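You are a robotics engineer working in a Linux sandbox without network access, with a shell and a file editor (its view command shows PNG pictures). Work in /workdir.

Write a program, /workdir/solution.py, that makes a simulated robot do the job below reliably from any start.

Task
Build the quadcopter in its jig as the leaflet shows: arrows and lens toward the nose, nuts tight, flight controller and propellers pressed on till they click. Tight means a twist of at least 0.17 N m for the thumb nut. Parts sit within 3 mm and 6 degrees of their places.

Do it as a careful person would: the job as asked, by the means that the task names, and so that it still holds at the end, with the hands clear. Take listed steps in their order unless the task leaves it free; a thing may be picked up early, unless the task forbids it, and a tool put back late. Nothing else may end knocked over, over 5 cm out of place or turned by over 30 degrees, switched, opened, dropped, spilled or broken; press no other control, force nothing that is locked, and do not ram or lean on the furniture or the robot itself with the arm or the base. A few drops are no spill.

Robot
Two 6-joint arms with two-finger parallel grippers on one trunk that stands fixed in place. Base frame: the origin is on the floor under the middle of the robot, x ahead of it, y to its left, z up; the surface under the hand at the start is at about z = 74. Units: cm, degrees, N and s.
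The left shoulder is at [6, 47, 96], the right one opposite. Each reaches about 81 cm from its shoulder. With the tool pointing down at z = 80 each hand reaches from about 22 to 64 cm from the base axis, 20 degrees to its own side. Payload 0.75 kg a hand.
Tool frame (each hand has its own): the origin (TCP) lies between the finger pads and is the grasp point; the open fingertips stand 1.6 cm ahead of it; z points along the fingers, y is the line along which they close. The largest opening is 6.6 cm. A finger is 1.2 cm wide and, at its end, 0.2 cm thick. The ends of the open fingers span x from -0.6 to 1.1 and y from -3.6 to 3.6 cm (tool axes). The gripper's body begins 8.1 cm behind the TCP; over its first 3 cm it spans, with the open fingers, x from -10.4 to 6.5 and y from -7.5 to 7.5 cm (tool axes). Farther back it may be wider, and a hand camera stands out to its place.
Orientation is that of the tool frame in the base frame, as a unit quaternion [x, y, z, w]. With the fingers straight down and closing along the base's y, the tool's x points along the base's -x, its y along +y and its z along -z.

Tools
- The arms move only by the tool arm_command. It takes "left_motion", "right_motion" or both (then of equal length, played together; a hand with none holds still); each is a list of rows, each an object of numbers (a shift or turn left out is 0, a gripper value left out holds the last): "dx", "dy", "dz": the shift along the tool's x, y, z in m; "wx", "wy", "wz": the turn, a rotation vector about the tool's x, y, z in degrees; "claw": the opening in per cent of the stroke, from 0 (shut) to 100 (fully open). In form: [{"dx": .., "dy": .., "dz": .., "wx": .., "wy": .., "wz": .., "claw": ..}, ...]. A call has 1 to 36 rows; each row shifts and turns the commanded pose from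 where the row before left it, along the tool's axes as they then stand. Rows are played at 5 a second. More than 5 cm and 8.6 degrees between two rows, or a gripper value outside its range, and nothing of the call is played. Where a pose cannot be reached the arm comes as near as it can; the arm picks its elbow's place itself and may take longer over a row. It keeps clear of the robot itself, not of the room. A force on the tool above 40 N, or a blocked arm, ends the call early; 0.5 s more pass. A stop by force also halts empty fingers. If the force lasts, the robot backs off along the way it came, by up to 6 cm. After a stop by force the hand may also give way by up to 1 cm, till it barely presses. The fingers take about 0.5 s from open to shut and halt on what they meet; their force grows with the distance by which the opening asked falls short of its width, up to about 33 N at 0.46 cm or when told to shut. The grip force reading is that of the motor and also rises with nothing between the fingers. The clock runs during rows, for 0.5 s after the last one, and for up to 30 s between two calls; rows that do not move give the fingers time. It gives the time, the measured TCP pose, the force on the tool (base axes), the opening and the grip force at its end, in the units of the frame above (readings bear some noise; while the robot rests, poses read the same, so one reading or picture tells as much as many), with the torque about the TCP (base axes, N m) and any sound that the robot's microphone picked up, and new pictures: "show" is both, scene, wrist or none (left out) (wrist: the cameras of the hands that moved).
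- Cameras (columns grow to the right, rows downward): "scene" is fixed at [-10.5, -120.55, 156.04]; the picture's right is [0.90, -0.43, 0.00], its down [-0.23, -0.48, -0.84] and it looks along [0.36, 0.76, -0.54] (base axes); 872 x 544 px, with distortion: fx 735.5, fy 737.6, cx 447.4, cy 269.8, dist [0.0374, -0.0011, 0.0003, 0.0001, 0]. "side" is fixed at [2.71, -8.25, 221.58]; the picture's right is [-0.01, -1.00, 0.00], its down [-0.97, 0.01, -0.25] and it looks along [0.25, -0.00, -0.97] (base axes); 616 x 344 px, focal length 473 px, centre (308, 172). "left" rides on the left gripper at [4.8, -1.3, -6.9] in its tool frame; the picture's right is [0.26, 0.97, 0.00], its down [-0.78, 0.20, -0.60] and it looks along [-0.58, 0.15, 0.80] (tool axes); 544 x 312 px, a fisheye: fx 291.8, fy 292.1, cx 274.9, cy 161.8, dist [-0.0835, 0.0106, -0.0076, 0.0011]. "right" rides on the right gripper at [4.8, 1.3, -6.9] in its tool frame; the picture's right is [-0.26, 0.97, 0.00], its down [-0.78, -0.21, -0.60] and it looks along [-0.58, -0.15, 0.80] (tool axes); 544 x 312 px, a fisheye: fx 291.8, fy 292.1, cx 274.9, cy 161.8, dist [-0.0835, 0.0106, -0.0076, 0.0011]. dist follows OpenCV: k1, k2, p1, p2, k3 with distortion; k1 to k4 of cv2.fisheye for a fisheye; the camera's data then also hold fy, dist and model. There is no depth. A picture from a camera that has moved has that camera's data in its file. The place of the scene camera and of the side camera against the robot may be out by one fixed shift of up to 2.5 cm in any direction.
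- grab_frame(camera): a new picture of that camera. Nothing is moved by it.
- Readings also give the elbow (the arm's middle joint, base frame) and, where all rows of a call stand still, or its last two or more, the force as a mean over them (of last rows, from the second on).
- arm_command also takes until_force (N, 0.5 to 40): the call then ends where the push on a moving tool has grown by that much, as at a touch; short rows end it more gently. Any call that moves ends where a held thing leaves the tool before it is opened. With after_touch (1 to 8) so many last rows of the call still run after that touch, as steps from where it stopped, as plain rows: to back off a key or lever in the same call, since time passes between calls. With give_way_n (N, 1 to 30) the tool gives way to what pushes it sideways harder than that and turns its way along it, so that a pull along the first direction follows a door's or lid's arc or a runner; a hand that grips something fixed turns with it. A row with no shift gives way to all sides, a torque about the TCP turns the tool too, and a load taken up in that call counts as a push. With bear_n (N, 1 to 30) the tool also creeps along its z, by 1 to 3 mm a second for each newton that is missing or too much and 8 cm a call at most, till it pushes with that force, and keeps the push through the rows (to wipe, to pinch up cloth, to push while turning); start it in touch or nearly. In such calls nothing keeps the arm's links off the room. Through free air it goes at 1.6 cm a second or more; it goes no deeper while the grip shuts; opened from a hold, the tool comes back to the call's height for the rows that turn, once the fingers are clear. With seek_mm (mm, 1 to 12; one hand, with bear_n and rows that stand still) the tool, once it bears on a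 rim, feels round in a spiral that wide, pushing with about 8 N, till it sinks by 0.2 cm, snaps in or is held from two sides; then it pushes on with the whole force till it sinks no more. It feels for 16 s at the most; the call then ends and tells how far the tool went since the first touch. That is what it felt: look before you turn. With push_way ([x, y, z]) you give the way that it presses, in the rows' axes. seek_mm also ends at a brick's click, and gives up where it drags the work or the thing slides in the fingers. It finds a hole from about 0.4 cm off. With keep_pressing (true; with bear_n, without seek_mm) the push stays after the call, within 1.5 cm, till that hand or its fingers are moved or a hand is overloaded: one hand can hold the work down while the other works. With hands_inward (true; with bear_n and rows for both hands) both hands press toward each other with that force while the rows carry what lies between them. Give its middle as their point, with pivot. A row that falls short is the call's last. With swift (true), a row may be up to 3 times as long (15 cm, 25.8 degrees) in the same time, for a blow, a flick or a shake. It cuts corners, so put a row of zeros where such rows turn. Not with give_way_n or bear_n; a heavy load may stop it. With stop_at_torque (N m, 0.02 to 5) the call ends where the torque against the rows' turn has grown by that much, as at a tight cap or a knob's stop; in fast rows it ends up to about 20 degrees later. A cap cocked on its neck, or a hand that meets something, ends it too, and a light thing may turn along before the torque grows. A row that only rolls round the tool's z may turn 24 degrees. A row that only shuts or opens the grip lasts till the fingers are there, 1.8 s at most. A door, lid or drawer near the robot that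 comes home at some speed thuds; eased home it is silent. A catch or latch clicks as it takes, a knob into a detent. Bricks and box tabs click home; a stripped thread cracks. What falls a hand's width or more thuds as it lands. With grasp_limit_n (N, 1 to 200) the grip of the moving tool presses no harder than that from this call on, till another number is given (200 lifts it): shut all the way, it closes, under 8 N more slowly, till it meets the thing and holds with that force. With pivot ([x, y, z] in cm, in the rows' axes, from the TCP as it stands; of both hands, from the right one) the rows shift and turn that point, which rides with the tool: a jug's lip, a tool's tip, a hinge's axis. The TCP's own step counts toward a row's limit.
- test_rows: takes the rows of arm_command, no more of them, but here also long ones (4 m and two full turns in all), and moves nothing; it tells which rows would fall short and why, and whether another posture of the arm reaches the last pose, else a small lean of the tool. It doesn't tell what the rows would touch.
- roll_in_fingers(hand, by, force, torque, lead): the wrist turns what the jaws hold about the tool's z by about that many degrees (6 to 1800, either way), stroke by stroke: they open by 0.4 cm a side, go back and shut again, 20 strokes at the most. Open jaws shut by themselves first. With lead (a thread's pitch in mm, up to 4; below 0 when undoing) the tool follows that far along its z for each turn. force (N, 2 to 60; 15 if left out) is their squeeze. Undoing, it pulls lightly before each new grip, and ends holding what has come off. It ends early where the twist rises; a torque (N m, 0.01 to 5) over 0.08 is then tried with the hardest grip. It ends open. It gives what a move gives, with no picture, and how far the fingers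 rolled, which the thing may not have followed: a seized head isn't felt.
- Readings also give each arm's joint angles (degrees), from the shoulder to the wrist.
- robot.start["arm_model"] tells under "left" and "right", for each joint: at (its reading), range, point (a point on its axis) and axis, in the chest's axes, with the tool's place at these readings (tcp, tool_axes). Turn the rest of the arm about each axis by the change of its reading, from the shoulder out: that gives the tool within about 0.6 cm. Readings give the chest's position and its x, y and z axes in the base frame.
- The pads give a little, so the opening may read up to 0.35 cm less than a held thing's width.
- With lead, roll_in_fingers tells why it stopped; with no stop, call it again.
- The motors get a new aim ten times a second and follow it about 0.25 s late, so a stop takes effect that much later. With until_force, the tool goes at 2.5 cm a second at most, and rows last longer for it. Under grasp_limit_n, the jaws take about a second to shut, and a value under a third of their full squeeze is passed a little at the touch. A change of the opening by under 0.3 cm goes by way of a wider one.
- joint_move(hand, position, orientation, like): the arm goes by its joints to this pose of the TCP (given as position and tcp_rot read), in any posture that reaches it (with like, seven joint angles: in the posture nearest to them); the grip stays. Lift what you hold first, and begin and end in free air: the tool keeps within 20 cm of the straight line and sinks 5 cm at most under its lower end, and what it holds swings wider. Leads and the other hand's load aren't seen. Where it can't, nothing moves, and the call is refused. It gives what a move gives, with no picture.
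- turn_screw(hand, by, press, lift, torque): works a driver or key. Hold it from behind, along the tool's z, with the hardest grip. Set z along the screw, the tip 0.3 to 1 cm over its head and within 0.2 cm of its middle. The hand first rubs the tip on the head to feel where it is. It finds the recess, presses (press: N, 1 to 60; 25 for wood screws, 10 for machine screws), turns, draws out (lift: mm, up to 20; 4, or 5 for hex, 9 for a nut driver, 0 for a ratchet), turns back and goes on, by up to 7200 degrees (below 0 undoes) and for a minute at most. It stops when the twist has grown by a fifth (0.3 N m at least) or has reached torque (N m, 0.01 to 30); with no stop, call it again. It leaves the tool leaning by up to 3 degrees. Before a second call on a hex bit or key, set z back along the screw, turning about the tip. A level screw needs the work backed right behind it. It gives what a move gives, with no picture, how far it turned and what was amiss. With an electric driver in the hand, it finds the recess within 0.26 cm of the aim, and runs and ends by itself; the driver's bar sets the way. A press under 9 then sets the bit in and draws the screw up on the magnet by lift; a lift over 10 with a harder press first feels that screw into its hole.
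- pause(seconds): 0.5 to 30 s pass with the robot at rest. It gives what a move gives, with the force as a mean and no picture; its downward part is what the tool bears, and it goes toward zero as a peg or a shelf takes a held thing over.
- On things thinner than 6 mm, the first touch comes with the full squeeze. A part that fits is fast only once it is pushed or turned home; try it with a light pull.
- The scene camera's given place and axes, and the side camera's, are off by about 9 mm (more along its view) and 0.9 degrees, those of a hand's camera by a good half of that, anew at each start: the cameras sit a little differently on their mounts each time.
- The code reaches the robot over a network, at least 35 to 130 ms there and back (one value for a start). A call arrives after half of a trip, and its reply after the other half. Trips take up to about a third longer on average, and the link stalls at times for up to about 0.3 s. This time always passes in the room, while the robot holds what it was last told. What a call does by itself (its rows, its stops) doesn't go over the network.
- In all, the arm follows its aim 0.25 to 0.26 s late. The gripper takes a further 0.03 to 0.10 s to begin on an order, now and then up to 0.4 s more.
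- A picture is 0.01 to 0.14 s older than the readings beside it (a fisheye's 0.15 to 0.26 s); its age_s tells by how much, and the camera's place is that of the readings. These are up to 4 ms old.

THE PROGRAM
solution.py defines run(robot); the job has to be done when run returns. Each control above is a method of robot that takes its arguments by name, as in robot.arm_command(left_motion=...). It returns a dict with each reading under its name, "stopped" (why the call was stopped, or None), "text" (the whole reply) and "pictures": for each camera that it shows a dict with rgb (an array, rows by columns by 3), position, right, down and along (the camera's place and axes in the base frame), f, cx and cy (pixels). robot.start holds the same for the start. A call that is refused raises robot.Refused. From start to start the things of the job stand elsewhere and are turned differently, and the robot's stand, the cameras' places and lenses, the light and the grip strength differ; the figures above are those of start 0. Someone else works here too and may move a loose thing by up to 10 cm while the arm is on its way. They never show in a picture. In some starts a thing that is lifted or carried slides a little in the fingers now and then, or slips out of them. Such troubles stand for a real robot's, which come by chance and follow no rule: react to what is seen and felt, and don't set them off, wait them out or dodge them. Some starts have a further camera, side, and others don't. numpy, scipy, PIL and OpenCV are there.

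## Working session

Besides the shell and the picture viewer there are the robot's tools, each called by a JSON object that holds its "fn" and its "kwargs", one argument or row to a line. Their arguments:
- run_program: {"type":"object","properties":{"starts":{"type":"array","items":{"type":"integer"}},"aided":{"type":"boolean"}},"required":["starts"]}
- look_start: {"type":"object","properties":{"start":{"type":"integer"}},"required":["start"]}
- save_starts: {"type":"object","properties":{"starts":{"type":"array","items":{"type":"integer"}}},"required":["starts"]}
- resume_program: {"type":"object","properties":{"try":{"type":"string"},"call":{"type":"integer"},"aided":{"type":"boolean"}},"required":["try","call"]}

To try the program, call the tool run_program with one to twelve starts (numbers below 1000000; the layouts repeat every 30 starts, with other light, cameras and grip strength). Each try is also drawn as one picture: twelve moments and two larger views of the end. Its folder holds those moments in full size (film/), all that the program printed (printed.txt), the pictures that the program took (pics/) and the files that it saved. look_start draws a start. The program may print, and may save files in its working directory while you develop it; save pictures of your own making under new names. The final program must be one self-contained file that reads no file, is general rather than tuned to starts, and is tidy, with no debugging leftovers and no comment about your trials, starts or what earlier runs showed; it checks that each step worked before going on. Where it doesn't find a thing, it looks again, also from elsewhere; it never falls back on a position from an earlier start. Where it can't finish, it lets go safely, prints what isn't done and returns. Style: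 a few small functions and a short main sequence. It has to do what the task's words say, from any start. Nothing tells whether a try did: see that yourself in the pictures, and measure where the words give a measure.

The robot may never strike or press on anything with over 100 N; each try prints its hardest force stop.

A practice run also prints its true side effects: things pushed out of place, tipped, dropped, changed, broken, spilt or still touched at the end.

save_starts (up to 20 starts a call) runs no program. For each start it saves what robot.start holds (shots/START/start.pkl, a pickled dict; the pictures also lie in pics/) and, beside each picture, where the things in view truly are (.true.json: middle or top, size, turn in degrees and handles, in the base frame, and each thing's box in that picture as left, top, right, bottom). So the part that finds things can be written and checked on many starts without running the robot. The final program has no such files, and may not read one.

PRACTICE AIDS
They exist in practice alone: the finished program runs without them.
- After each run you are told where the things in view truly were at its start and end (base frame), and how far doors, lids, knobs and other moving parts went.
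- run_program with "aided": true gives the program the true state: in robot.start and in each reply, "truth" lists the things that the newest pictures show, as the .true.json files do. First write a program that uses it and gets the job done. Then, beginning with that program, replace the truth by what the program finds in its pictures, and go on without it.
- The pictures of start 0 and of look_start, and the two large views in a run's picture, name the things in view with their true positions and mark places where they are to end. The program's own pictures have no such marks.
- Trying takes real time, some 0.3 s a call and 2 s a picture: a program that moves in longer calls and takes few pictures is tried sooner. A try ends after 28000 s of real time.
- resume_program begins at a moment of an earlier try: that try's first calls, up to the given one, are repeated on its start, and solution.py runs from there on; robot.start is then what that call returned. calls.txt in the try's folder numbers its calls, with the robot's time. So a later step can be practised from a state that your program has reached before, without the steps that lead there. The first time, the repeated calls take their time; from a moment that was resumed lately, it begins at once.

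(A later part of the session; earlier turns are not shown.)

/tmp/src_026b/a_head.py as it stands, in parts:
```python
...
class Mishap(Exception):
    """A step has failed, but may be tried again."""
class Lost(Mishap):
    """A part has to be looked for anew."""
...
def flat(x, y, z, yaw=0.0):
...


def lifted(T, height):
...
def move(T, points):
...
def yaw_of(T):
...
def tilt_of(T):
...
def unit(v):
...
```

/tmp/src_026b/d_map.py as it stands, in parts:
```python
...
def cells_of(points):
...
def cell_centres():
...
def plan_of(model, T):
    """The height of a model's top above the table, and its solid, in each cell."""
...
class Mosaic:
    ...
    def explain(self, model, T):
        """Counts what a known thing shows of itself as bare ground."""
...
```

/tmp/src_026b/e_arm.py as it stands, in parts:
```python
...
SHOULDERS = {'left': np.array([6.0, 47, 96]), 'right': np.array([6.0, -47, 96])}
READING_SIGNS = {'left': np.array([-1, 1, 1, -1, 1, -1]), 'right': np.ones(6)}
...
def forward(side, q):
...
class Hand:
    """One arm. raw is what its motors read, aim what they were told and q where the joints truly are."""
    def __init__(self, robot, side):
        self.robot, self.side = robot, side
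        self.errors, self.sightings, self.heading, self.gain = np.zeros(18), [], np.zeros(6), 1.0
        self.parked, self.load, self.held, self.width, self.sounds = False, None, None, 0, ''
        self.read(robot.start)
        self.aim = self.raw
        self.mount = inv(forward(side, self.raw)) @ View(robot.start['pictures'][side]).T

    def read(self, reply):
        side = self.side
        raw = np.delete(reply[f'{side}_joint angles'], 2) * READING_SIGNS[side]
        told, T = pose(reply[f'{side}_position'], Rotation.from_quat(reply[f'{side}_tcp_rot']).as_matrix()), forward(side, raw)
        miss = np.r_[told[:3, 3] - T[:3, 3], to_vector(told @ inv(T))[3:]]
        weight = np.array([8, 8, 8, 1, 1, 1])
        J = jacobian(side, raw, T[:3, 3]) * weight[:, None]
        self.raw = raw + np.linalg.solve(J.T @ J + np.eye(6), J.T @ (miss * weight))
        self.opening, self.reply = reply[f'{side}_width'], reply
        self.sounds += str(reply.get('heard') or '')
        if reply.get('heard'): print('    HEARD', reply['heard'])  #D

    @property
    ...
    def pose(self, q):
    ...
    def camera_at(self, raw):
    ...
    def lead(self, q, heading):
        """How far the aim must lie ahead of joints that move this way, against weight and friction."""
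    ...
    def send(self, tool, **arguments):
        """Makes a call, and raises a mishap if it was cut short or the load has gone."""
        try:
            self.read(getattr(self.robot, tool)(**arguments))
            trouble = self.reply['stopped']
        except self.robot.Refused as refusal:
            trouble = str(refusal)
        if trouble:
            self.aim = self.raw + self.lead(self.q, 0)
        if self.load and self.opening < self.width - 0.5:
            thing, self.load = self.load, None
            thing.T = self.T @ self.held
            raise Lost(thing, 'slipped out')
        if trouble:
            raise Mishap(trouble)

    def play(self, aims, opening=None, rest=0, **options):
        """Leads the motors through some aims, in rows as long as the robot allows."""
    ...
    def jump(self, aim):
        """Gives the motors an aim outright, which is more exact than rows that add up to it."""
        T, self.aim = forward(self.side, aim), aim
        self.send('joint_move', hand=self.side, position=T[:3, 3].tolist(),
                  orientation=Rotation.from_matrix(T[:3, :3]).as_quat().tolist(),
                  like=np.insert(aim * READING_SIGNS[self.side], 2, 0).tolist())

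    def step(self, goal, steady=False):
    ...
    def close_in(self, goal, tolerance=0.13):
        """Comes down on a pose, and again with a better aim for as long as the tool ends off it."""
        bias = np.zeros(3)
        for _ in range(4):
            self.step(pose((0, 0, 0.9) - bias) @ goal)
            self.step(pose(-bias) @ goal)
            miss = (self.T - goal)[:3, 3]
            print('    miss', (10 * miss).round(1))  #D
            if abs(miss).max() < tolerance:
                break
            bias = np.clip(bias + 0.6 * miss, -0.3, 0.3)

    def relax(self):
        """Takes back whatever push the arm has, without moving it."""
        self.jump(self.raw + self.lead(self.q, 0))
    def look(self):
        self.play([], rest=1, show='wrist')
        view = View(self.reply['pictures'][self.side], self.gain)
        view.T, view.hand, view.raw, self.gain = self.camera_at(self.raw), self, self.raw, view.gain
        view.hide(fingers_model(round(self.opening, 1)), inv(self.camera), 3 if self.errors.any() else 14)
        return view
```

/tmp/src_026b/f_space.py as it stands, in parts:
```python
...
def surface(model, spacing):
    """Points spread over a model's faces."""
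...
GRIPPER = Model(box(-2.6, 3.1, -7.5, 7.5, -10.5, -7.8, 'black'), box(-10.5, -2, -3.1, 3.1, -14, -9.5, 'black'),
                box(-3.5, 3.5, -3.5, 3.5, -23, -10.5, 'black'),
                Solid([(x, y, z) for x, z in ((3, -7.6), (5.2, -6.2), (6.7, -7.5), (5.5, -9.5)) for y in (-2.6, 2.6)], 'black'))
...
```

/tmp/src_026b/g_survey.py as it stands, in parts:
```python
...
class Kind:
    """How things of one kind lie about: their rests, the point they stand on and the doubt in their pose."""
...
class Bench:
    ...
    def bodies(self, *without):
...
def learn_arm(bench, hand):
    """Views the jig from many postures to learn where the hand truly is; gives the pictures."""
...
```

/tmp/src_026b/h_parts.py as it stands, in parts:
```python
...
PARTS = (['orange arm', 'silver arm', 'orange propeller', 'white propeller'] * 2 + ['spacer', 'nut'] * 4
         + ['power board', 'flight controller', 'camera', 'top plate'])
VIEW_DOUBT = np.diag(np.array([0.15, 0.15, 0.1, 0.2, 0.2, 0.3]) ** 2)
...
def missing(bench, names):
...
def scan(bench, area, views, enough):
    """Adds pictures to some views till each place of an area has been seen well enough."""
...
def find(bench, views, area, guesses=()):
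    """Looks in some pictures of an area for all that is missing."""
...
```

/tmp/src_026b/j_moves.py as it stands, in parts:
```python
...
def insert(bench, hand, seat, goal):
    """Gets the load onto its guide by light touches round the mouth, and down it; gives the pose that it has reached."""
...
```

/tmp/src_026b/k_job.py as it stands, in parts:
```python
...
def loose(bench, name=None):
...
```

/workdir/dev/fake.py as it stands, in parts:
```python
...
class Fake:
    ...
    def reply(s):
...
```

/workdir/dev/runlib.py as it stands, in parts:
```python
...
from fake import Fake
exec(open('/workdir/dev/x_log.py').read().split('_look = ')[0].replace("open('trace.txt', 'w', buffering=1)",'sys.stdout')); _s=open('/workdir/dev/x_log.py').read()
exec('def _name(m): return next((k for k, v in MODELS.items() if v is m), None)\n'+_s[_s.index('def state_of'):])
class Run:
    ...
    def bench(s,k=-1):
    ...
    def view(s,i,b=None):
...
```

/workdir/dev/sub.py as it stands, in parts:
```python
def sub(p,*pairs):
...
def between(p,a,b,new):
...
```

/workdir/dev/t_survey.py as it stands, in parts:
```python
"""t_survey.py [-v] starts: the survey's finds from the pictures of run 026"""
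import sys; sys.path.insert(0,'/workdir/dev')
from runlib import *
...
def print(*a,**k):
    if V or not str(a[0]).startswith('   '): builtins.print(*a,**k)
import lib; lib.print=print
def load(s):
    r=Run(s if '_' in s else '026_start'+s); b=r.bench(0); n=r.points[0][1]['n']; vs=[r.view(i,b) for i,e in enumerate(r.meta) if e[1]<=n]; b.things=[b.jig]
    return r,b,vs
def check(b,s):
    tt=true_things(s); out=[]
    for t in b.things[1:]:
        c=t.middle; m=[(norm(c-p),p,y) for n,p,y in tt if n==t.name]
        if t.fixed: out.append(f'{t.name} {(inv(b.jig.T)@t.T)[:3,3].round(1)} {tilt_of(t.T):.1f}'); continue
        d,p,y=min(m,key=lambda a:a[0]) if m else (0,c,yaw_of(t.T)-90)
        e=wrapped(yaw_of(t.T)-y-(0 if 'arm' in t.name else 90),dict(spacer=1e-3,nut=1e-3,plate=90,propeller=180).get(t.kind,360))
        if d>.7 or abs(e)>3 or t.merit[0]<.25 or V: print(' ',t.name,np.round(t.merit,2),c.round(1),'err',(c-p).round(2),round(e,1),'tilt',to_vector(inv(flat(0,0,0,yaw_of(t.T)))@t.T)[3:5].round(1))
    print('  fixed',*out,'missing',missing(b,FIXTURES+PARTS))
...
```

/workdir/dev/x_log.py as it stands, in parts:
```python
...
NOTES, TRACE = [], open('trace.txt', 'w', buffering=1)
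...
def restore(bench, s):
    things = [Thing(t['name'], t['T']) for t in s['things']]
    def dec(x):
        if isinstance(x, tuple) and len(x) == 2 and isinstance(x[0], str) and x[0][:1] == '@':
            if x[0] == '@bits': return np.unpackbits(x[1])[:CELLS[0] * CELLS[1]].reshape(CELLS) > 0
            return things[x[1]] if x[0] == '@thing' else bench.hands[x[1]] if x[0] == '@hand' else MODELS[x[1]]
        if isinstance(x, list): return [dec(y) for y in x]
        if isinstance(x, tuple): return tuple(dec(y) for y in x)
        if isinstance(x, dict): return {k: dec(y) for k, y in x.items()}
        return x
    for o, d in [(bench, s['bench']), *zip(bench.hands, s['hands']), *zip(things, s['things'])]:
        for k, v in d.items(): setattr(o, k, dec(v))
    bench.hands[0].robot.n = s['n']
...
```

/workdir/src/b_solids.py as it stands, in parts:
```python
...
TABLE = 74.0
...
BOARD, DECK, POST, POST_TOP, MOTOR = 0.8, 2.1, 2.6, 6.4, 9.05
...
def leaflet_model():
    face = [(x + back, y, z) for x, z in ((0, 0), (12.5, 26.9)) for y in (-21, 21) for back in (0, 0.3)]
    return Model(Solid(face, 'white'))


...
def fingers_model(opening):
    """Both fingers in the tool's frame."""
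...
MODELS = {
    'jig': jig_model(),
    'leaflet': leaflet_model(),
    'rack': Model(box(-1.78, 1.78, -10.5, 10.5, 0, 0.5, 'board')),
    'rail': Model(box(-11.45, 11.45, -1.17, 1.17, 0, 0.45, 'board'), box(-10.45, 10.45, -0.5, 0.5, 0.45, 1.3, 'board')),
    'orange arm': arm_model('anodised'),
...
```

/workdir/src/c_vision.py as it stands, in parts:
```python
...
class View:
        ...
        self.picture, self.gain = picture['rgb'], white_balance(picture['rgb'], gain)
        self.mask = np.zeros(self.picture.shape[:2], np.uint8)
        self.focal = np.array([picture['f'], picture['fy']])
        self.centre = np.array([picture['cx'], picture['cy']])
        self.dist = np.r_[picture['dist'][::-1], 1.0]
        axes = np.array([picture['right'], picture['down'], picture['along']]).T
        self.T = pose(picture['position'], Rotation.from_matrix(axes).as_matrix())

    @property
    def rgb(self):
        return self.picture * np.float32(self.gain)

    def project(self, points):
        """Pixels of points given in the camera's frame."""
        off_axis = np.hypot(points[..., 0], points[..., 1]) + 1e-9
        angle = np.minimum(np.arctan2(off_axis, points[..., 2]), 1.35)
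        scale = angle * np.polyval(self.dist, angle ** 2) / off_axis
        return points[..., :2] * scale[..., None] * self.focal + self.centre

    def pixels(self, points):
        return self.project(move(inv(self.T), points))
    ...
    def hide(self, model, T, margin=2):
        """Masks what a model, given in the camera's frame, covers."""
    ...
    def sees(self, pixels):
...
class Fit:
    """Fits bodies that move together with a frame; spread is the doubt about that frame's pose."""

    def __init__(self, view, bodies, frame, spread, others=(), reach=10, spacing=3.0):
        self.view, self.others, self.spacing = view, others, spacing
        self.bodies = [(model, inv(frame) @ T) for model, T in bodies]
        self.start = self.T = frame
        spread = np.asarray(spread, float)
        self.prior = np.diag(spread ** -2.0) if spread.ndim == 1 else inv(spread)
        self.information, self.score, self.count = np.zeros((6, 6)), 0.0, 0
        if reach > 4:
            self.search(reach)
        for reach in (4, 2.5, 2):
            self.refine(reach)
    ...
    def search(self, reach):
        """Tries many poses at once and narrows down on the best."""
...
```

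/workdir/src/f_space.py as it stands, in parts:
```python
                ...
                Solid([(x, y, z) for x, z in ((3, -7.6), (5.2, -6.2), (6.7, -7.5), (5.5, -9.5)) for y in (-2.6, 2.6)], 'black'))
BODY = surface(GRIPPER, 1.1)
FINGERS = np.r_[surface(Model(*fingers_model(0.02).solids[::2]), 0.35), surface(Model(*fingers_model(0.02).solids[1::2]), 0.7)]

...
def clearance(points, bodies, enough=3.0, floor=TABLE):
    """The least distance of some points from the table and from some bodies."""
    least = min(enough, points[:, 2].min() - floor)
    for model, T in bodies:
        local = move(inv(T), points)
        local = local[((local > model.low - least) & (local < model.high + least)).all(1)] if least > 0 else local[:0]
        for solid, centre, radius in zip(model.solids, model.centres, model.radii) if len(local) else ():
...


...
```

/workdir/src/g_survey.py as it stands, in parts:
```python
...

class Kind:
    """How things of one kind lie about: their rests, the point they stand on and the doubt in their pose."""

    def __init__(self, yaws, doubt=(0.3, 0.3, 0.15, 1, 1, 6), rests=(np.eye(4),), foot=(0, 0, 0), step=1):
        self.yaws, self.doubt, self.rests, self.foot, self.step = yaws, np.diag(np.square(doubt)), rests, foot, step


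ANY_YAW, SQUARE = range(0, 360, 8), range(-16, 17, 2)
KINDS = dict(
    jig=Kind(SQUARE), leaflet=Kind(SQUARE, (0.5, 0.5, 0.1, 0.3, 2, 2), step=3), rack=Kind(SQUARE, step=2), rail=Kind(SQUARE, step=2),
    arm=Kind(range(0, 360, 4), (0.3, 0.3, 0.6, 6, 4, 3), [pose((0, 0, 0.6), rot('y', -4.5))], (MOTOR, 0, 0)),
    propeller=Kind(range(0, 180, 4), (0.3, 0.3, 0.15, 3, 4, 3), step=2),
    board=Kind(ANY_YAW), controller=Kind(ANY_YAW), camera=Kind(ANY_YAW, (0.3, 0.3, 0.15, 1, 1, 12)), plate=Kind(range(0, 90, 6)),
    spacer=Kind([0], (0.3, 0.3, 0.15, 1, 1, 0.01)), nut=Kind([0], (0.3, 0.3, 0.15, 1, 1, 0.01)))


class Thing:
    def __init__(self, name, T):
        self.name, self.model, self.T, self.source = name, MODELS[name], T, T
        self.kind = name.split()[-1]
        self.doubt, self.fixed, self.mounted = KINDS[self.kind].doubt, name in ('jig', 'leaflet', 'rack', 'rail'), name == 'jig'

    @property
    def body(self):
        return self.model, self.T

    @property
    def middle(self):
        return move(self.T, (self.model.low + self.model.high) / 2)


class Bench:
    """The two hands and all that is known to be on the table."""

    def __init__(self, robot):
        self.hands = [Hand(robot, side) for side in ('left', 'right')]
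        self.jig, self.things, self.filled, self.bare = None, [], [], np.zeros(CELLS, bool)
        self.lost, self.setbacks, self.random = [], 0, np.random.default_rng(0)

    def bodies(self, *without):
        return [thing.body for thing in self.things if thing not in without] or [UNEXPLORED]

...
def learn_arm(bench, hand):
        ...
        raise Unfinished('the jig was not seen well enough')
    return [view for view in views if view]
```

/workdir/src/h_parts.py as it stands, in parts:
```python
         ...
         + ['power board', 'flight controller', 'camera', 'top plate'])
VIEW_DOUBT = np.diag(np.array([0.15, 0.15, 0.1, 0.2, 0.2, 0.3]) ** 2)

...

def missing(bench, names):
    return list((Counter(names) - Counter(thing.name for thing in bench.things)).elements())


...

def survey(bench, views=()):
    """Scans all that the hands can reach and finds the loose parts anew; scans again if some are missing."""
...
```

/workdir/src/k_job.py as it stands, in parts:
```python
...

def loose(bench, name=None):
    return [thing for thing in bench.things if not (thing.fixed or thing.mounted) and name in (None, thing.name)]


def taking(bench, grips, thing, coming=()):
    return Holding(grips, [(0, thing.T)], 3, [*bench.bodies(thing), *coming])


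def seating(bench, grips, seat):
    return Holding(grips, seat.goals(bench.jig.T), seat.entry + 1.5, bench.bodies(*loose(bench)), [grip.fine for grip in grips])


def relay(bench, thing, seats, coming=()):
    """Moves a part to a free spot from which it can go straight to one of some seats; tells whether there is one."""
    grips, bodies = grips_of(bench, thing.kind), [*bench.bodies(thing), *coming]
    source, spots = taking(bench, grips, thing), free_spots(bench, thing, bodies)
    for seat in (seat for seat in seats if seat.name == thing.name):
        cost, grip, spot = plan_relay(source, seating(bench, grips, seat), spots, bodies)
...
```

```bash
cd /workdir; grep -h "    miss" runs/026_*/trace.txt | tr -d '[]' | awk '{print ($4>4.5)?"big":($4>3)?"mid":"small"}' | sort | uniq -c; python3 - <<'E'
import sys; sys.path.insert(0,'/workdir/dev')
from sub import *
sub('src/b_solids.py','((0, 0), (12.5, 26.9))','((0, 0), (14.8, 26.3))')
sub('src/c_vision.py','''    """Fits bodies that move together with a frame; spread is the doubt about that frame's pose."""
''','''    """Fits bodies that move together with a frame; spread is the doubt about that frame's pose.

    The score is the share of their edges that the picture bears out, with all directions counting alike.
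    """
''')
# ---- arms
sub('src/e_arm.py',
'''        self.parked, self.load, self.held, self.width, self.sounds = False, None, None, 0, ''
''','''        self.parked, self.load, self.held, self.width, self.clicked, self.pops = False, None, None, 0, False, []
''',
'''        self.sounds += str(reply.get('heard') or '')
        if reply.get('heard'): print('    HEARD', reply['heard'])  #D
''','''        self.hear(str(reply.get('heard')), told[:2, 3])

    def hear(self, sounds, place):
        """Notes a click, and where the hand was when something that had clicked popped loose."""
        if sounds not in ('None', ''): print('    HEARD', sounds); NOTES.extend(['pop'] * ('pop' in sounds))  #D
        if 'snap' in sounds or 'click' in sounds:
            self.clicked, self.pops = True, [pop for pop in self.pops if norm(pop - place) > 2]
        if 'pop' in sounds:
            self.pops.append(place)
''',
'''    @property
    def clicked(self):
        return 'snap' in self.sounds or 'click' in self.sounds

''','',
'''        try:
            self.read(getattr(self.robot, tool)(**arguments))
            trouble = self.reply['stopped']
        except self.robot.Refused as refusal:
            trouble = str(refusal)
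        if trouble:
            self.aim = self.raw + self.lead(self.q, 0)
        if self.load and self.opening < self.width - 0.5:
            thing, self.load = self.load, None
            thing.T = self.T @ self.held
            raise Lost(thing, 'slipped out')
        if trouble:
            raise Mishap(trouble)
''','''        self.read(getattr(self.robot, tool)(**arguments))
        trouble = self.reply['stopped'] or ''
        if trouble:
            self.aim = self.raw + self.lead(self.q, 0)
        if self.load and (self.opening < self.width - 0.5 or 'left the tool' in trouble):
            thing, self.load = self.load, None
            thing.T = self.T @ self.held
            raise Lost(thing, 'slipped out')
        if trouble:
            raise Mishap(trouble)
''',
'''        T, self.aim = forward(self.side, aim), aim
        self.send('joint_move', hand=self.side, position=T[:3, 3].tolist(),
                  orientation=Rotation.from_matrix(T[:3, :3]).as_quat().tolist(),
                  like=np.insert(aim * READING_SIGNS[self.side], 2, 0).tolist())
''','''        T, before, self.aim = forward(self.side, aim), self.aim, aim
        try:
            self.send('joint_move', hand=self.side, position=T[:3, 3].tolist(),
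                      orientation=Rotation.from_matrix(T[:3, :3]).as_quat().tolist(),
                      like=np.insert(aim * READING_SIGNS[self.side], 2, 0).tolist())
        except self.robot.Refused:
            NOTES.append('refused')  #D
            self.aim = before
            self.play([aim])
''',
'''            if abs(miss).max() < tolerance:
                break
            bias = np.clip(bias + 0.6 * miss, -0.3, 0.3)
''','''            if abs(miss).max() < tolerance:
                return
            bias = np.clip(bias + 0.6 * miss, -0.3, 0.3)
        if norm(miss) > 0.45:
            raise Mishap('something is in the way of the fingers')
''',
'''        view.T, view.hand, view.raw, self.gain = self.camera_at(self.raw), self, self.raw, view.gain
        view.hide(fingers_model(round(self.opening, 1)), inv(self.camera), 3 if self.errors.any() else 14)
        return view
''','''        view.raw, view.opening, self.gain = self.raw, self.opening, view.gain
        return self.locate(view)

    def locate(self, view):
        """Gives one of this hand's pictures its pose and the fingers' mask, by all that is known of the arm now."""
        view.T = self.camera_at(view.raw)
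        view.hide(fingers_model(round(view.opening, 1)), inv(self.camera), 3 if self.errors.any() else 14)
        return view
''')
sub('src/f_space.py','''    """The least distance of some points from the table and from some bodies."""
    least = min(enough, points[:, 2].min() - floor)
''','''    """The least distance of some points from the table, the robot's trunk and some bodies."""
    least = min(enough, points[:, 2].min() - floor, (points[:, ::2] - TRUNK_EDGE).max(1).min())
''','''BODY = surface(GRIPPER, 1.1)
''','''TRUNK_EDGE = np.array([18, 88])  # x and z
BODY = surface(GRIPPER, 1.1)
''')
# ---- survey
between('src/g_survey.py','class Kind:','    def bodies(self','''class Kind:
    """How things of one kind lie about: their yaws, the doubt in their pose, and by which turns they may topple."""

    def __init__(self, yaws, doubt=(0.3, 0.3, 0.15, 1, 1, 6), rest=np.eye(4), foot=(0, 0, 0), step=1, falls=()):
        self.yaws, self.doubt, self.rest, self.foot, self.step, self.falls = yaws, doubt, rest, foot, step, falls


ANY_YAW, SQUARE = range(0, 360, 8), range(-16, 17, 2)
FIXED, ROUND = (0.3, 0.3, 0.02, 0.1, 0.1, 3), (0.3, 0.3, 0.15, 1, 1, 0.01)
KINDS = dict(
    jig=Kind(SQUARE), leaflet=Kind(SQUARE, FIXED, step=3), rack=Kind(SQUARE, FIXED, step=2), rail=Kind(SQUARE, FIXED, step=2),
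    arm=Kind(range(0, 360, 4), (0.3, 0.3, 0.6, 6, 4, 3), pose((0, 0, 0.6), rot('y', -4.5)), (MOTOR, 0, 0),
             falls=rot('y', -4) @ rot('x', [92, -92])),
    propeller=Kind(range(0, 180, 4), (0.3, 0.3, 0.15, 3, 4, 3), step=2),
    board=Kind(ANY_YAW), controller=Kind(ANY_YAW), plate=Kind(range(0, 90, 6)),
    camera=Kind(ANY_YAW, (0.3, 0.3, 0.15, 1, 1, 12), falls=rot('y', [90])),
    spacer=Kind([0], ROUND, falls=rot('y', [90])), nut=Kind([0], ROUND, falls=rot('y', [48, 90])))


class Thing:
    def __init__(self, name, T):
        self.name, self.model, self.T, self.source = name, MODELS[name], T, T
        self.kind, self.fixed, self.mounted = name.split()[-1], name in ('jig', 'leaflet', 'rack', 'rail'), name == 'jig'
        self.reset_doubt()

    def reset_doubt(self):
        self.doubt = np.diag(np.maximum(KINDS[self.kind].doubt, self.toppled * np.array([0.3, 0.3, 0.3, 6, 6, 0])) ** 2)

    @property
    def toppled(self):
        return self.T[2, 2] < 0.9

    @property
    def body(self):
        return self.model, self.T

    @property
    def middle(self):
        return move(self.T, (self.model.low + self.model.high) / 2)


class Bench:
    """The two hands and all that is known to be on the table. filled tells what is in each seat, by its number."""

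    def __init__(self, robot):
        self.hands = [Hand(robot, side) for side in ('left', 'right')]
        self.jig, self.things, self.filled, self.bare = None, [], {}, np.zeros(CELLS, bool)
        self.lost, self.doubted, self.setbacks, self.random = [], [], 0, np.random.default_rng(0)

''')
sub('src/g_survey.py','''    return [view for view in views if view]
''','''    return [view for view in views if view]


def learn_arms(bench):
    views = [(hand, view) for hand in bench.hands for view in learn_arm(bench, hand)]
    return [hand.locate(view) for hand, view in views]
''')
between('src/h_parts.py','VIEW_DOUBT =','def missing(','''VIEW_DOUBT, NUDGE = (np.diag(np.square(doubt)) for doubt in ((0.15, 0.15, 0.1, 0.2, 0.2, 0.3), (1, 1, 0.1, 0.2, 0.2, 0.3)))


def observe(thing, view, others, reach=10):
    """Corrects a thing's pose from a picture that shows it, with a wider search if it fits badly; gives the score."""
    fit = Fit(view, [thing.body], thing.T, thing.doubt + VIEW_DOUBT, others, reach, 2.0)
    if fit.score < 0.45 and reach > 10:
        wide = Fit(view, [thing.body], thing.T, thing.doubt + NUDGE, others, 2 * reach, 2.0)
        fit = wide if wide.score > max(fit.score + 0.15, 0.45) else fit
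    if fit.score > 0.33 and fit.count > 20:
        thing.T, thing.doubt = flat(*fit.T[:2, 3], TABLE, yaw_of(fit.T)) if thing.fixed else fit.T, 3 * fit.doubt
    return fit.score


def confirm(thing, views, others):
    """Fits a thing to the pictures that show it best and tells how well they bear it out."""
    corners = move(thing.T, surface(thing.model, thing.model.radii.max() / 3))
    corners = corners[corners[:, 2] < corners[:, 2].min() + 8]

    def worth(view):
        way = view.T[:3, 3] - corners.mean(0)
        return view.sees(view.pixels(corners)).mean() ** 2 * unit(way)[2] / norm(way)

    best = [view for view in sorted(views, key=worth)[-4:] if worth(view) > 0.003][::-1]
    scores = sorted(observe(thing, view, others) for view in best)
    return np.mean(scores[-2:]) if scores else 0.0


def resting(model, R):
    """The pose of a model that lies on the ground, turned this way."""
    return pose((0, 0, -(model.ends @ R[2]).min()), R)


def candidates(mosaic, name, allowed, count, toppled):
    """Places where the mosaic may show a thing of this name, as (score, thing)."""
    kind, model = KINDS[name.split()[-1]], MODELS[name]
    for rest, yaws in [(kind.rest, kind.yaws), *((resting(model, R), range(0, 360, 6)) for R in kind.falls if toppled)]:
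        for score, T in mosaic.search(model, rest, yaws, allowed, count, kind.step):
            yield score, Thing(name, lifted(T, min(mosaic.ground[cells_of(move(T, kind.foot))], 1.3)))


def identify(bench, mosaic, views, names, allowed, guesses=()):
    """Finds the things named in some pictures, by the mosaic or among some guesses, and adds them to the bench."""
    names, taken, found = list(names), np.zeros(CELLS, bool), []
    options = [item for name in dict.fromkeys(names)
               for item in candidates(mosaic, name, allowed & (mosaic.ground < 1.5), 2 * names.count(name) + 1, bench.setbacks > 0)]
    options += [(0.7, thing) for thing in guesses if thing.name in names]
    ranked = [(score * confirm(thing, views, bench.bodies()) ** 2 * (1 - 0.15 * thing.toppled), thing) for score, thing in options]
    for merit, thing in sorted(ranked, key=lambda item: -item[0]):
        area = plan_of(*thing.body)[1] >= 0
        known = any(other.name == thing.name and norm(other.middle - thing.middle) < 1.2 for other in bench.things)
        covered = (taken | (mosaic.ground > 1.5) & (thing not in guesses))[area]
        thing.merit = merit,  #D
        if merit > 0.1 and thing.name in names and not known and covered.sum() < 0.3 * len(covered):
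            taken |= area
            names.remove(thing.name)
            found.append(thing)
        elif merit > 0.05 and thing.name in names and covered.sum() < 0.3 * len(covered):  #D
            print('    rejected', thing.name, round(merit, 2), thing.middle.round(1))  #D
    print('   found', [(t.name, round(float(t.merit[0]), 2), t.middle.round(1).tolist(), round(tilt_of(t.T))) for t in found], 'missing', names)  #D
    for thing in found:
        mosaic.explain(*thing.body)
    bench.things += found


''')
between('src/h_parts.py','def survey(',None,'''def loose(bench, name=None):
    return [thing for thing in bench.things if not (thing.fixed or thing.mounted) and name in (None, thing.name)]


def survey(bench, views=()):
    """Scans all that the hands can reach and finds the loose parts anew; scans again if some are missing."""
    places = cell_centres()
    beyond = np.minimum(*(norm(places - shoulder[:2], axis=2) for shoulder in SHOULDERS.values())) - 75
    beyond, views = np.max([beyond, 25 - places[..., 0], abs(places[..., 1]) - 64], axis=0), list(views)
    for enough in (0.9, 2.2):
        scan(bench, beyond < 0, views, enough)
        guesses = [Thing(thing.name, thing.T) for thing in loose(bench)]
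        bench.things = [thing for thing in bench.things if thing.fixed or thing.mounted] or [bench.jig]
        find(bench, views, beyond < 6, guesses)
        if not missing(bench, PARTS):
            break
''')
sub('src/k_job.py','''def loose(bench, name=None):
    return [thing for thing in bench.things if not (thing.fixed or thing.mounted) and name in (None, thing.name)]


''','')
sub('dev/x_log.py',"    for o, d in [(bench","    if isinstance(s['bench']['filled'], list): s['bench']['filled'] = dict.fromkeys(s['bench']['filled']); [h.pop('sounds', 0) for h in s['hands']]\n    for o, d in [(bench")
sub('dev/t_survey.py',"d>.7 or","d>1.2 or","t.merit[0]<.25","t.merit[0]<.2","import lib; lib.print=print","import lib; lib.print=lambda *a,**k: None if 'found' in str(a[0]) else builtins.print(*a,**k)","b.things=[b.jig]\n","b.things=[b.jig]; b.setbacks=int('-t' in sys.argv)\n")
E
cat > /tmp/sv.sh <<'E'
cd /workdir; (python3 dev/t_survey.py $1 31 33 35 43 52 57 > /tmp/o1 2>&1 &  python3 dev/t_survey.py $1 32 34 39 50 55 59 > /tmp/o2 2>&1; wait); cat /tmp/o1 /tmp/o2 | sed 's/ 0.0 / /g;s/ 0. \]/]/g' | cut -c1-150; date
E
bash /tmp/sv.sh -t
```

```text
     45 big
      8 mid
    943 small
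31 46 views 26 s
  fixed rack [  3.4 -27.4  ] leaflet [23.1 -2.4 ] rail [-6.5 22.8 ] missing []
33 44 views 23 s
  spacer [0.18] [ 26.9 -23.3  75.4] err [-0.01 -0.05  0.05] -0.0 tilt [-0.   0.2]
  fixed leaflet [20.   7.5 ] rack [  3.1 -27.6  ] rail [-6.4 22.8 ] missing []
35 46 views 23 s
  fixed leaflet [24.2  0.1 ] rack [  3.4 -27.5  ] rail [-6.6 22.9 ] missing []
43 42 views 28 s
  spacer [0.19] [ 61.9 -24.8  75.3] err [-0.35 -0.19  0.02] -0.0 tilt [ 0.1 -0.3]
  spacer [0.19] [ 40.2 -26.4  75.1] err [-0.29 -0.09 -0.19] -0.0 tilt [-0.8 -0.3]
  fixed rack [  3.3 -27.4  ] rail [-6.5 22.8 ] leaflet [23.   7.8 ] missing []
52 46 views 24 s
  orange arm [0.15] [32.2 28.1 76.2] err [-0.59  0.32 -0.06] -0.4 tilt [-1.5 -0.1]
  fixed leaflet [19.5 -0.9 ] rack [  3.5 -27.5  ] rail [-6.5 22.9 ] missing []
57 65 views 28 s
  spacer [0.18] [ 45.9 -28.1  75. ] err [-0.12 -0.5  -0.25] -0.0 tilt [ 0.7 -0.2]
  fixed rail [-6.4 22.8 ] rack [  3.5 -27.5  ] leaflet [22.8  1.1 ] missing []
32 67 views 26 s
  spacer [0.19] [66.  -5.3 75.2] err [-0.41  0.34 -0.09] tilt [-0.2 -0.6]
  fixed rack [  3.3 -27.6  ] rail [-6.6 22.8 ] leaflet [24.   0.3 ] missing ['orange arm']
34 66 views 27 s
  fixed leaflet [18.3 11.9 ] rack [  3.4 -27.6  ] rail [-6.5 22.8 ] missing []
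39 64 views 28 s
  spacer [0.2] [44.  -8.8 75.1] err [-0.59 -0.11 -0.16] tilt [-0.2 -0.6]
  fixed leaflet [15.7  0.1 ] rack [  3.6 -27.5  ] rail [-6.5 22.8 ] missing []
50 65 views 28 s
  fixed leaflet [18.9 -3.5 ] rail [-6.4 22.7 ] rack [  3.4 -27.6  ] missing ['silver arm']
55 48 views 24 s
  fixed leaflet [23.3  4.2 ] rack [  3.5 -27.5  ] rail [-6.5 22.8 ] missing []
59 69 views 24 s
  fixed leaflet [21.8  0.1 ] rack [  3.4 -27.6  ] rail [-6.6 22.9 ] missing []
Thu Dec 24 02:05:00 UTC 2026
```

```bash
cd /workdir; wc -l src/*.py dev/*.py; cat src/a_head.py src/e_arm.py
```

```text
    95 src/a_head.py
   137 src/b_solids.py
   246 src/c_vision.py
   145 src/d_map.py
   237 src/e_arm.py
    76 src/f_space.py
   160 src/g_survey.py
   117 src/h_parts.py
   176 src/i_grips.py
   315 src/j_moves.py
   150 src/k_job.py
    17 dev/build.py
    10 dev/calls.py
    29 dev/cam.py
    11 dev/dims.py
    18 dev/fake.py
    17 dev/fing.py
    22 dev/fitjig.py
    28 dev/fitparts.py
    13 dev/hid.py
    13 dev/ins.py
    15 dev/jigs.py
    63 dev/kin.py
    45 dev/lib.py
    12 dev/mont.py
    31 dev/parts_par.py
    18 dev/picks.py
     8 dev/pickshow.py
    53 dev/refit.py
    35 dev/runlib.py
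    16 dev/show.py
     9 dev/sub.py
    13 dev/t_find.py
    36 dev/t_plan.py
    27 dev/t_survey.py
    14 dev/track.py
     8 dev/v5.py
    37 dev/x_data.py
    21 dev/x_e1.py
    18 dev/x_e10.py
    17 dev/x_e2.py
    24 dev/x_e3.py
    23 dev/x_e4.py
    26 dev/x_e5.py
    24 dev/x_e6.py
    27 dev/x_e7.py
    28 dev/x_e8.py
    22 dev/x_e9.py
    23 dev/x_fric.py
    19 dev/x_job.py
    19 dev/x_keep.py
    86 dev/x_log.py
    13 dev/x_survey.py
  2862 total
"""Builds the quadcopter in its jig, guided by the two hand cameras.

Lengths are in cm, angles in degrees, poses are 4 x 4 matrices. Every part has a 3-D model whose
edges are fitted to the pictures: on the table to grasp it, in the fingers to know how it is held,
and on the jig to check that it sits. The jig, fitted in the same way, tells where the hand truly is.
"""
import itertools
from collections import Counter
from functools import lru_cache

import cv2
import numpy as np
from scipy.optimize import least_squares
from scipy.spatial import ConvexHull
from scipy.spatial.transform import Rotation

inv, norm = np.linalg.inv, np.linalg.norm


class Unfinished(Exception):
    """The job can't go on."""


class Mishap(Exception):
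    """A step has failed, but may be tried again."""


class Lost(Mishap):
    """A part has to be looked for anew."""

    def __init__(self, thing, why):
        super().__init__(f'a {thing.name} {why}')
        self.thing = thing


# ---------------------------------------------------------------- poses

def rot(axis, degrees):
    c, s = np.cos(np.radians(degrees)), np.sin(np.radians(degrees))
    i, j, k = {'x': (0, 1, 2), 'y': (1, 2, 0), 'z': (2, 0, 1)}[axis]
    R = np.zeros((*c.shape, 3, 3))
    R[..., i, i], R[..., j, j], R[..., j, k], R[..., k, j], R[..., k, k] = 1, c, -s, s, c
    return R


def pose(position=(0, 0, 0), R=np.eye(3)):
    T = np.eye(4)
    T[:3, :3], T[:3, 3] = R, position
    return T


def flat(x, y, z, yaw=0.0):
    return pose((x, y, z), rot('z', yaw))


def lifted(T, height):
    return pose((0, 0, height)) @ T


def backed(T, way):
    return T @ pose((0, 0, -way))


def move(T, points):
    return np.asarray(points, float) @ T[:3, :3].T + T[:3, 3]


def from_vector(v):
    """The pose that shifts by v[:3] and turns by the rotation vector v[3:]."""
    return pose(v[:3], cv2.Rodrigues(np.radians(np.asarray(v[3:], float)))[0])


def to_vector(T):
    return np.r_[T[:3, 3], Rotation.from_matrix(T[:3, :3]).as_rotvec(degrees=True)]


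def blend(A, B, share):
    return A @ from_vector(to_vector(inv(A) @ B) * share)


def yaw_of(T):
    return np.degrees(np.arctan2(T[1, 0], T[0, 0]))


def tilt_of(T):
    return np.degrees(np.arccos(np.clip(abs(T[2, 2]), 0, 1)))


def wrapped(degrees, period=360):
    return (degrees + period / 2) % period - period / 2


def unit(v):
    return v / (norm(v, axis=-1, keepdims=True) + 1e-12)



# ---------------------------------------------------------------- the arms

SHOULDERS = {'left': np.array([6.0, 47, 96]), 'right': np.array([6.0, -47, 96])}
READING_SIGNS = {'left': np.array([-1, 1, 1, -1, 1, -1]), 'right': np.ones(6)}
LIMITS = np.array([[-110, -60, 30, -130, 10, -170], [110, 69, 160, 130, 120, 170]])
# An arm's errors: the joints' offsets, their give under weight and the camera's mount.
ERROR_DOUBT = np.r_[[4.0] * 6, 0, [0.3] * 4, 0, [0.5] * 6] + 1e-3
SAG = np.array([0, -1.42, -1.1, -1.0, -1.0, 0])
FRICTION, LOADED_FRICTION = np.array([0.27, 0.1, 0.15, 0.1, 0.12, 0.22]), np.array([0, 0.78, 0.45, 0, 0, 0])
OPEN = 6.6


def chain(side, q):
    """The tool's pose, and a point and the axis of each joint."""
    turret = rot('z', q[0])
    upper = turret @ rot('y', q[1])
    fore = upper @ rot('y', q[2] - 90)
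    rolled = fore @ rot('x', q[3])
    hand = rolled @ rot('y', q[4])
    shoulder = SHOULDERS[side]
    elbow = shoulder + upper @ (6, 0, 30)
    wrist = elbow + 30 * fore[:, 0]
    return (pose(wrist + 20 * hand[:, 0], hand @ rot('x', q[5]) @ rot('y', 90)),
            np.array([shoulder, shoulder, elbow, wrist, wrist, wrist]),
            np.array([turret[:, 2], turret[:, 1], turret[:, 1], fore[:, 0], rolled[:, 1], hand[:, 0]]))


def forward(side, q):
    return chain(side, q)[0]


def backward(side, T):
    """The joint angles for one pose of the tool or for many; nan beyond reach."""
    x, y, z = wrist = np.moveaxis(T[..., :3, 3] - 20 * T[..., :3, 2] - SHOULDERS[side], -1, 0)
    reach, upper, crank = norm(wrist, axis=0), np.hypot(6, 30), np.degrees(np.arctan2(6, 30))
    reach = np.where((reach > 5) & (reach < upper + 30), reach, np.nan)
    turn = np.degrees(np.arctan2(y, x))
    lean = np.degrees(np.arctan2(np.hypot(x, y), z) - np.arccos((upper ** 2 + reach ** 2 - 900) / (2 * upper * reach))) - crank
    bend = np.degrees(np.arccos((reach ** 2 - upper ** 2 - 900) / (60 * upper))) + crank
    M = np.moveaxis(rot('y', 90 - lean - bend) @ rot('z', -turn) @ T[..., :3, :3] @ rot('y', -90), (-2, -1), (0, 1))
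    hand = np.degrees([np.arctan2(M[1, 0], -M[2, 0]), np.arccos(np.clip(M[0, 0], -1, 1)), np.arctan2(M[0, 1], M[0, 2])])
    return np.stack([turn, lean, bend, *hand], -1)


def jacobian(side, q, point):
    """How a point of the tool shifts and turns with each degree of each joint, in base axes."""
    _, origins, axes = chain(side, q)
    return np.r_[np.radians(np.cross(axes, point - origins).T), axes.T]


def levers(side, q):
    """The lever that the hand's weight has on each joint; about 1 for the outstretched arm."""
    return -jacobian(side, q, move(forward(side, q), (0, 0, -10)))[2]


def true_joints(side, raw, errors):
    return raw + errors[:6] + errors[6:12] * levers(side, raw)


class Hand:
    """One arm. raw is what its motors read, aim what they were told and q where the joints truly are."""

    def __init__(self, robot, side):
        self.robot, self.side = robot, side
        self.errors, self.sightings, self.heading, self.gain = np.zeros(18), [], np.zeros(6), 1.0
        self.parked, self.load, self.held, self.width, self.clicked, self.pops = False, None, None, 0, False, []
        self.read(robot.start)
        self.aim = self.raw
        self.mount = inv(forward(side, self.raw)) @ View(robot.start['pictures'][side]).T

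    def read(self, reply):
        side = self.side
        raw = np.delete(reply[f'{side}_joint angles'], 2) * READING_SIGNS[side]
        told, T = pose(reply[f'{side}_position'], Rotation.from_quat(reply[f'{side}_tcp_rot']).as_matrix()), forward(side, raw)
        miss = np.r_[told[:3, 3] - T[:3, 3], to_vector(told @ inv(T))[3:]]
        weight = np.array([8, 8, 8, 1, 1, 1])
        J = jacobian(side, raw, T[:3, 3]) * weight[:, None]
        self.raw = raw + np.linalg.solve(J.T @ J + np.eye(6), J.T @ (miss * weight))
        self.opening, self.reply = reply[f'{side}_width'], reply
        self.hear(str(reply.get('heard')), told[:2, 3])

    def hear(self, sounds, place):
        """Notes a click, and where the hand was when something that had clicked popped loose."""
        if sounds not in ('None', ''): print('    HEARD', sounds); NOTES.extend(['pop'] * ('pop' in sounds))  #D
        if 'snap' in sounds or 'click' in sounds:
            self.clicked, self.pops = True, [pop for pop in self.pops if norm(pop - place) > 2]
        if 'pop' in sounds:
            self.pops.append(place)

    @property
    def q(self):
        return true_joints(self.side, self.raw, self.errors)

    @property
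    def T(self):
        return self.pose(self.q)

    @property
    def camera(self):
        """The camera's pose in the tool's frame."""
        return self.mount @ from_vector(self.errors[12:])

    def pose(self, q):
        return forward(self.side, q)

    def camera_at(self, raw):
        return self.pose(true_joints(self.side, raw, self.errors)) @ self.camera

    def to_raw(self, q):
        return q - self.errors[:6] - self.errors[6:12] * levers(self.side, q - self.errors[:6])

    def margins(self, T):
        """How far each joint is from its limits with the tool at these poses."""
        q = backward(self.side, T)
        low, high = LIMITS[0] + np.maximum(self.errors[:6], 0), LIMITS[1] + np.minimum(self.errors[:6], 0)
        return np.nan_to_num(np.minimum(q - low, high - q), nan=-1)

    def reach(self, T):
        return backward(self.side, T) if self.margins(T).min() > 0 else None

    def strain(self, T):
        """How awkward these poses of the tool are; inf beyond reach."""
        margins = self.margins(T)
        return np.where(margins.min(-1) > 0, 4 * (np.maximum(1 - margins / (10, 5, 12, 10, 20, 8), 0) ** 2).sum(-1), np.inf)

    def lead(self, q, heading):
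        """How far the aim must lie ahead of joints that move this way, against weight and friction."""
        lever = levers(self.side, q)
        return SAG * lever + heading * (FRICTION + LOADED_FRICTION * abs(lever))

    def send(self, tool, **arguments):
        """Makes a call, and raises a mishap if it was cut short or the load has gone."""
        self.read(getattr(self.robot, tool)(**arguments))
        trouble = self.reply['stopped'] or ''
        if trouble:
            self.aim = self.raw + self.lead(self.q, 0)
        if self.load and (self.opening < self.width - 0.5 or 'left the tool' in trouble):
            thing, self.load = self.load, None
            thing.T = self.T @ self.held
            raise Lost(thing, 'slipped out')
        if trouble:
            raise Mishap(trouble)

    def play(self, aims, opening=None, rest=0, **options):
        """Leads the motors through some aims, in rows as long as the robot allows."""
        poses, start, turn = [forward(self.side, self.aim)], self.aim, 20 if options.get('swift') else 8
        for aim in aims:
            length = to_vector(inv(poses[-1]) @ forward(self.side, aim))
            count = int(max(norm(length[:3]) / 4.5, norm(length[3:]) / turn, (abs(aim - start) / (8, 8, 8, 8, 8, turn)).max())) + 1
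            while True:
                part = [forward(self.side, q) for q in np.linspace(start, aim, count + 1)]
                steps = np.array([to_vector(inv(a) @ b) for a, b in itertools.pairwise(part)])
                if norm(steps[:, :3], axis=1).max() < 4.9 and norm(steps[:, 3:], axis=1).max() < turn + 0.5:
                    break
                count += 1
            poses, start = poses + part[1:], aim
        poses += poses[-1:] * max(rest, len(poses) == 1)
        steps = [to_vector(inv(a) @ b) / (100, 100, 100, 1, 1, 1) for a, b in itertools.pairwise(poses)]
        rows = [dict(zip(('dx', 'dy', 'dz', 'wx', 'wy', 'wz'), step.round(7).tolist())) for step in steps]
        if opening is not None:
            rows[0]['claw'] = float(np.clip(100 * opening / OPEN, 0, 100))
        self.aim = start
        for first in range(0, len(rows), 36):
            self.send('arm_command', **{f'{self.side}_motion': rows[first:first + 36]}, **options)

    def follow(self, path, **options):
        """Moves the true joints along a path."""
        aims, last = [], self.q
        for q in path:
            self.heading = np.where(abs(q - last) > 0.02, np.sign(q - last), self.heading)
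            aims.append(self.to_raw(q) + self.lead(q, self.heading))
            last = q
        self.play(aims, **options)

    def line(self, goal, step=1.0, **options):
        """Moves the tool straight to a pose, by about one step a row."""
        start = self.T
        way = to_vector(inv(start) @ goal)
        count = int(max(norm(way[:3]), norm(way[3:]) / 4) / step) + 1
        path = backward(self.side, np.array([blend(start, goal, (k + 1) / count) for k in range(count)]))
        self.follow(path[np.isfinite(path).all(1)], **options)

    def fingers(self, opening, **options):
        self.play([], opening=opening, rest=2, **options)

    def jump(self, aim):
        """Gives the motors an aim outright, which is more exact than rows that add up to it."""
        T, before, self.aim = forward(self.side, aim), self.aim, aim
        try:
            self.send('joint_move', hand=self.side, position=T[:3, 3].tolist(),
                      orientation=Rotation.from_matrix(T[:3, :3]).as_quat().tolist(),
                      like=np.insert(aim * READING_SIGNS[self.side], 2, 0).tolist())
        except self.robot.Refused:
            NOTES.append('refused')  #D
            self.aim = before
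            self.play([aim])

    def step(self, goal, steady=False):
        """A short exact move of the tool; when steady, the arm doesn't swing sideways."""
        q = backward(self.side, goal)
        if not np.isfinite(q).all():
            raise Mishap('a pose is out of reach')
        self.heading = np.sign(q - self.q) * (abs(q - self.q) > 0.03)
        self.heading[0] *= not steady
        self.jump(self.to_raw(q) + self.lead(q, self.heading))

    def close_in(self, goal, tolerance=0.13):
        """Comes down on a pose, and again with a better aim for as long as the tool ends off it."""
        bias = np.zeros(3)
        for _ in range(4):
            self.step(pose((0, 0, 0.9) - bias) @ goal)
            self.step(pose(-bias) @ goal)
            miss = (self.T - goal)[:3, 3]
            print('    miss', (10 * miss).round(1))  #D
            if abs(miss).max() < tolerance:
                return
            bias = np.clip(bias + 0.6 * miss, -0.3, 0.3)
        if norm(miss) > 0.45:
            raise Mishap('something is in the way of the fingers')

    def relax(self):
        """Takes back whatever push the arm has, without moving it."""
        self.jump(self.raw + self.lead(self.q, 0))

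    def look(self):
        self.play([], rest=1, show='wrist')
        view = View(self.reply['pictures'][self.side], self.gain)
        view.raw, view.opening, self.gain = self.raw, self.opening, view.gain
        return self.locate(view)

    def locate(self, view):
        """Gives one of this hand's pictures its pose and the fingers' mask, by all that is known of the arm now."""
        view.T = self.camera_at(view.raw)
        view.hide(fingers_model(round(view.opening, 1)), inv(self.camera), 3 if self.errors.any() else 14)
        return view
```

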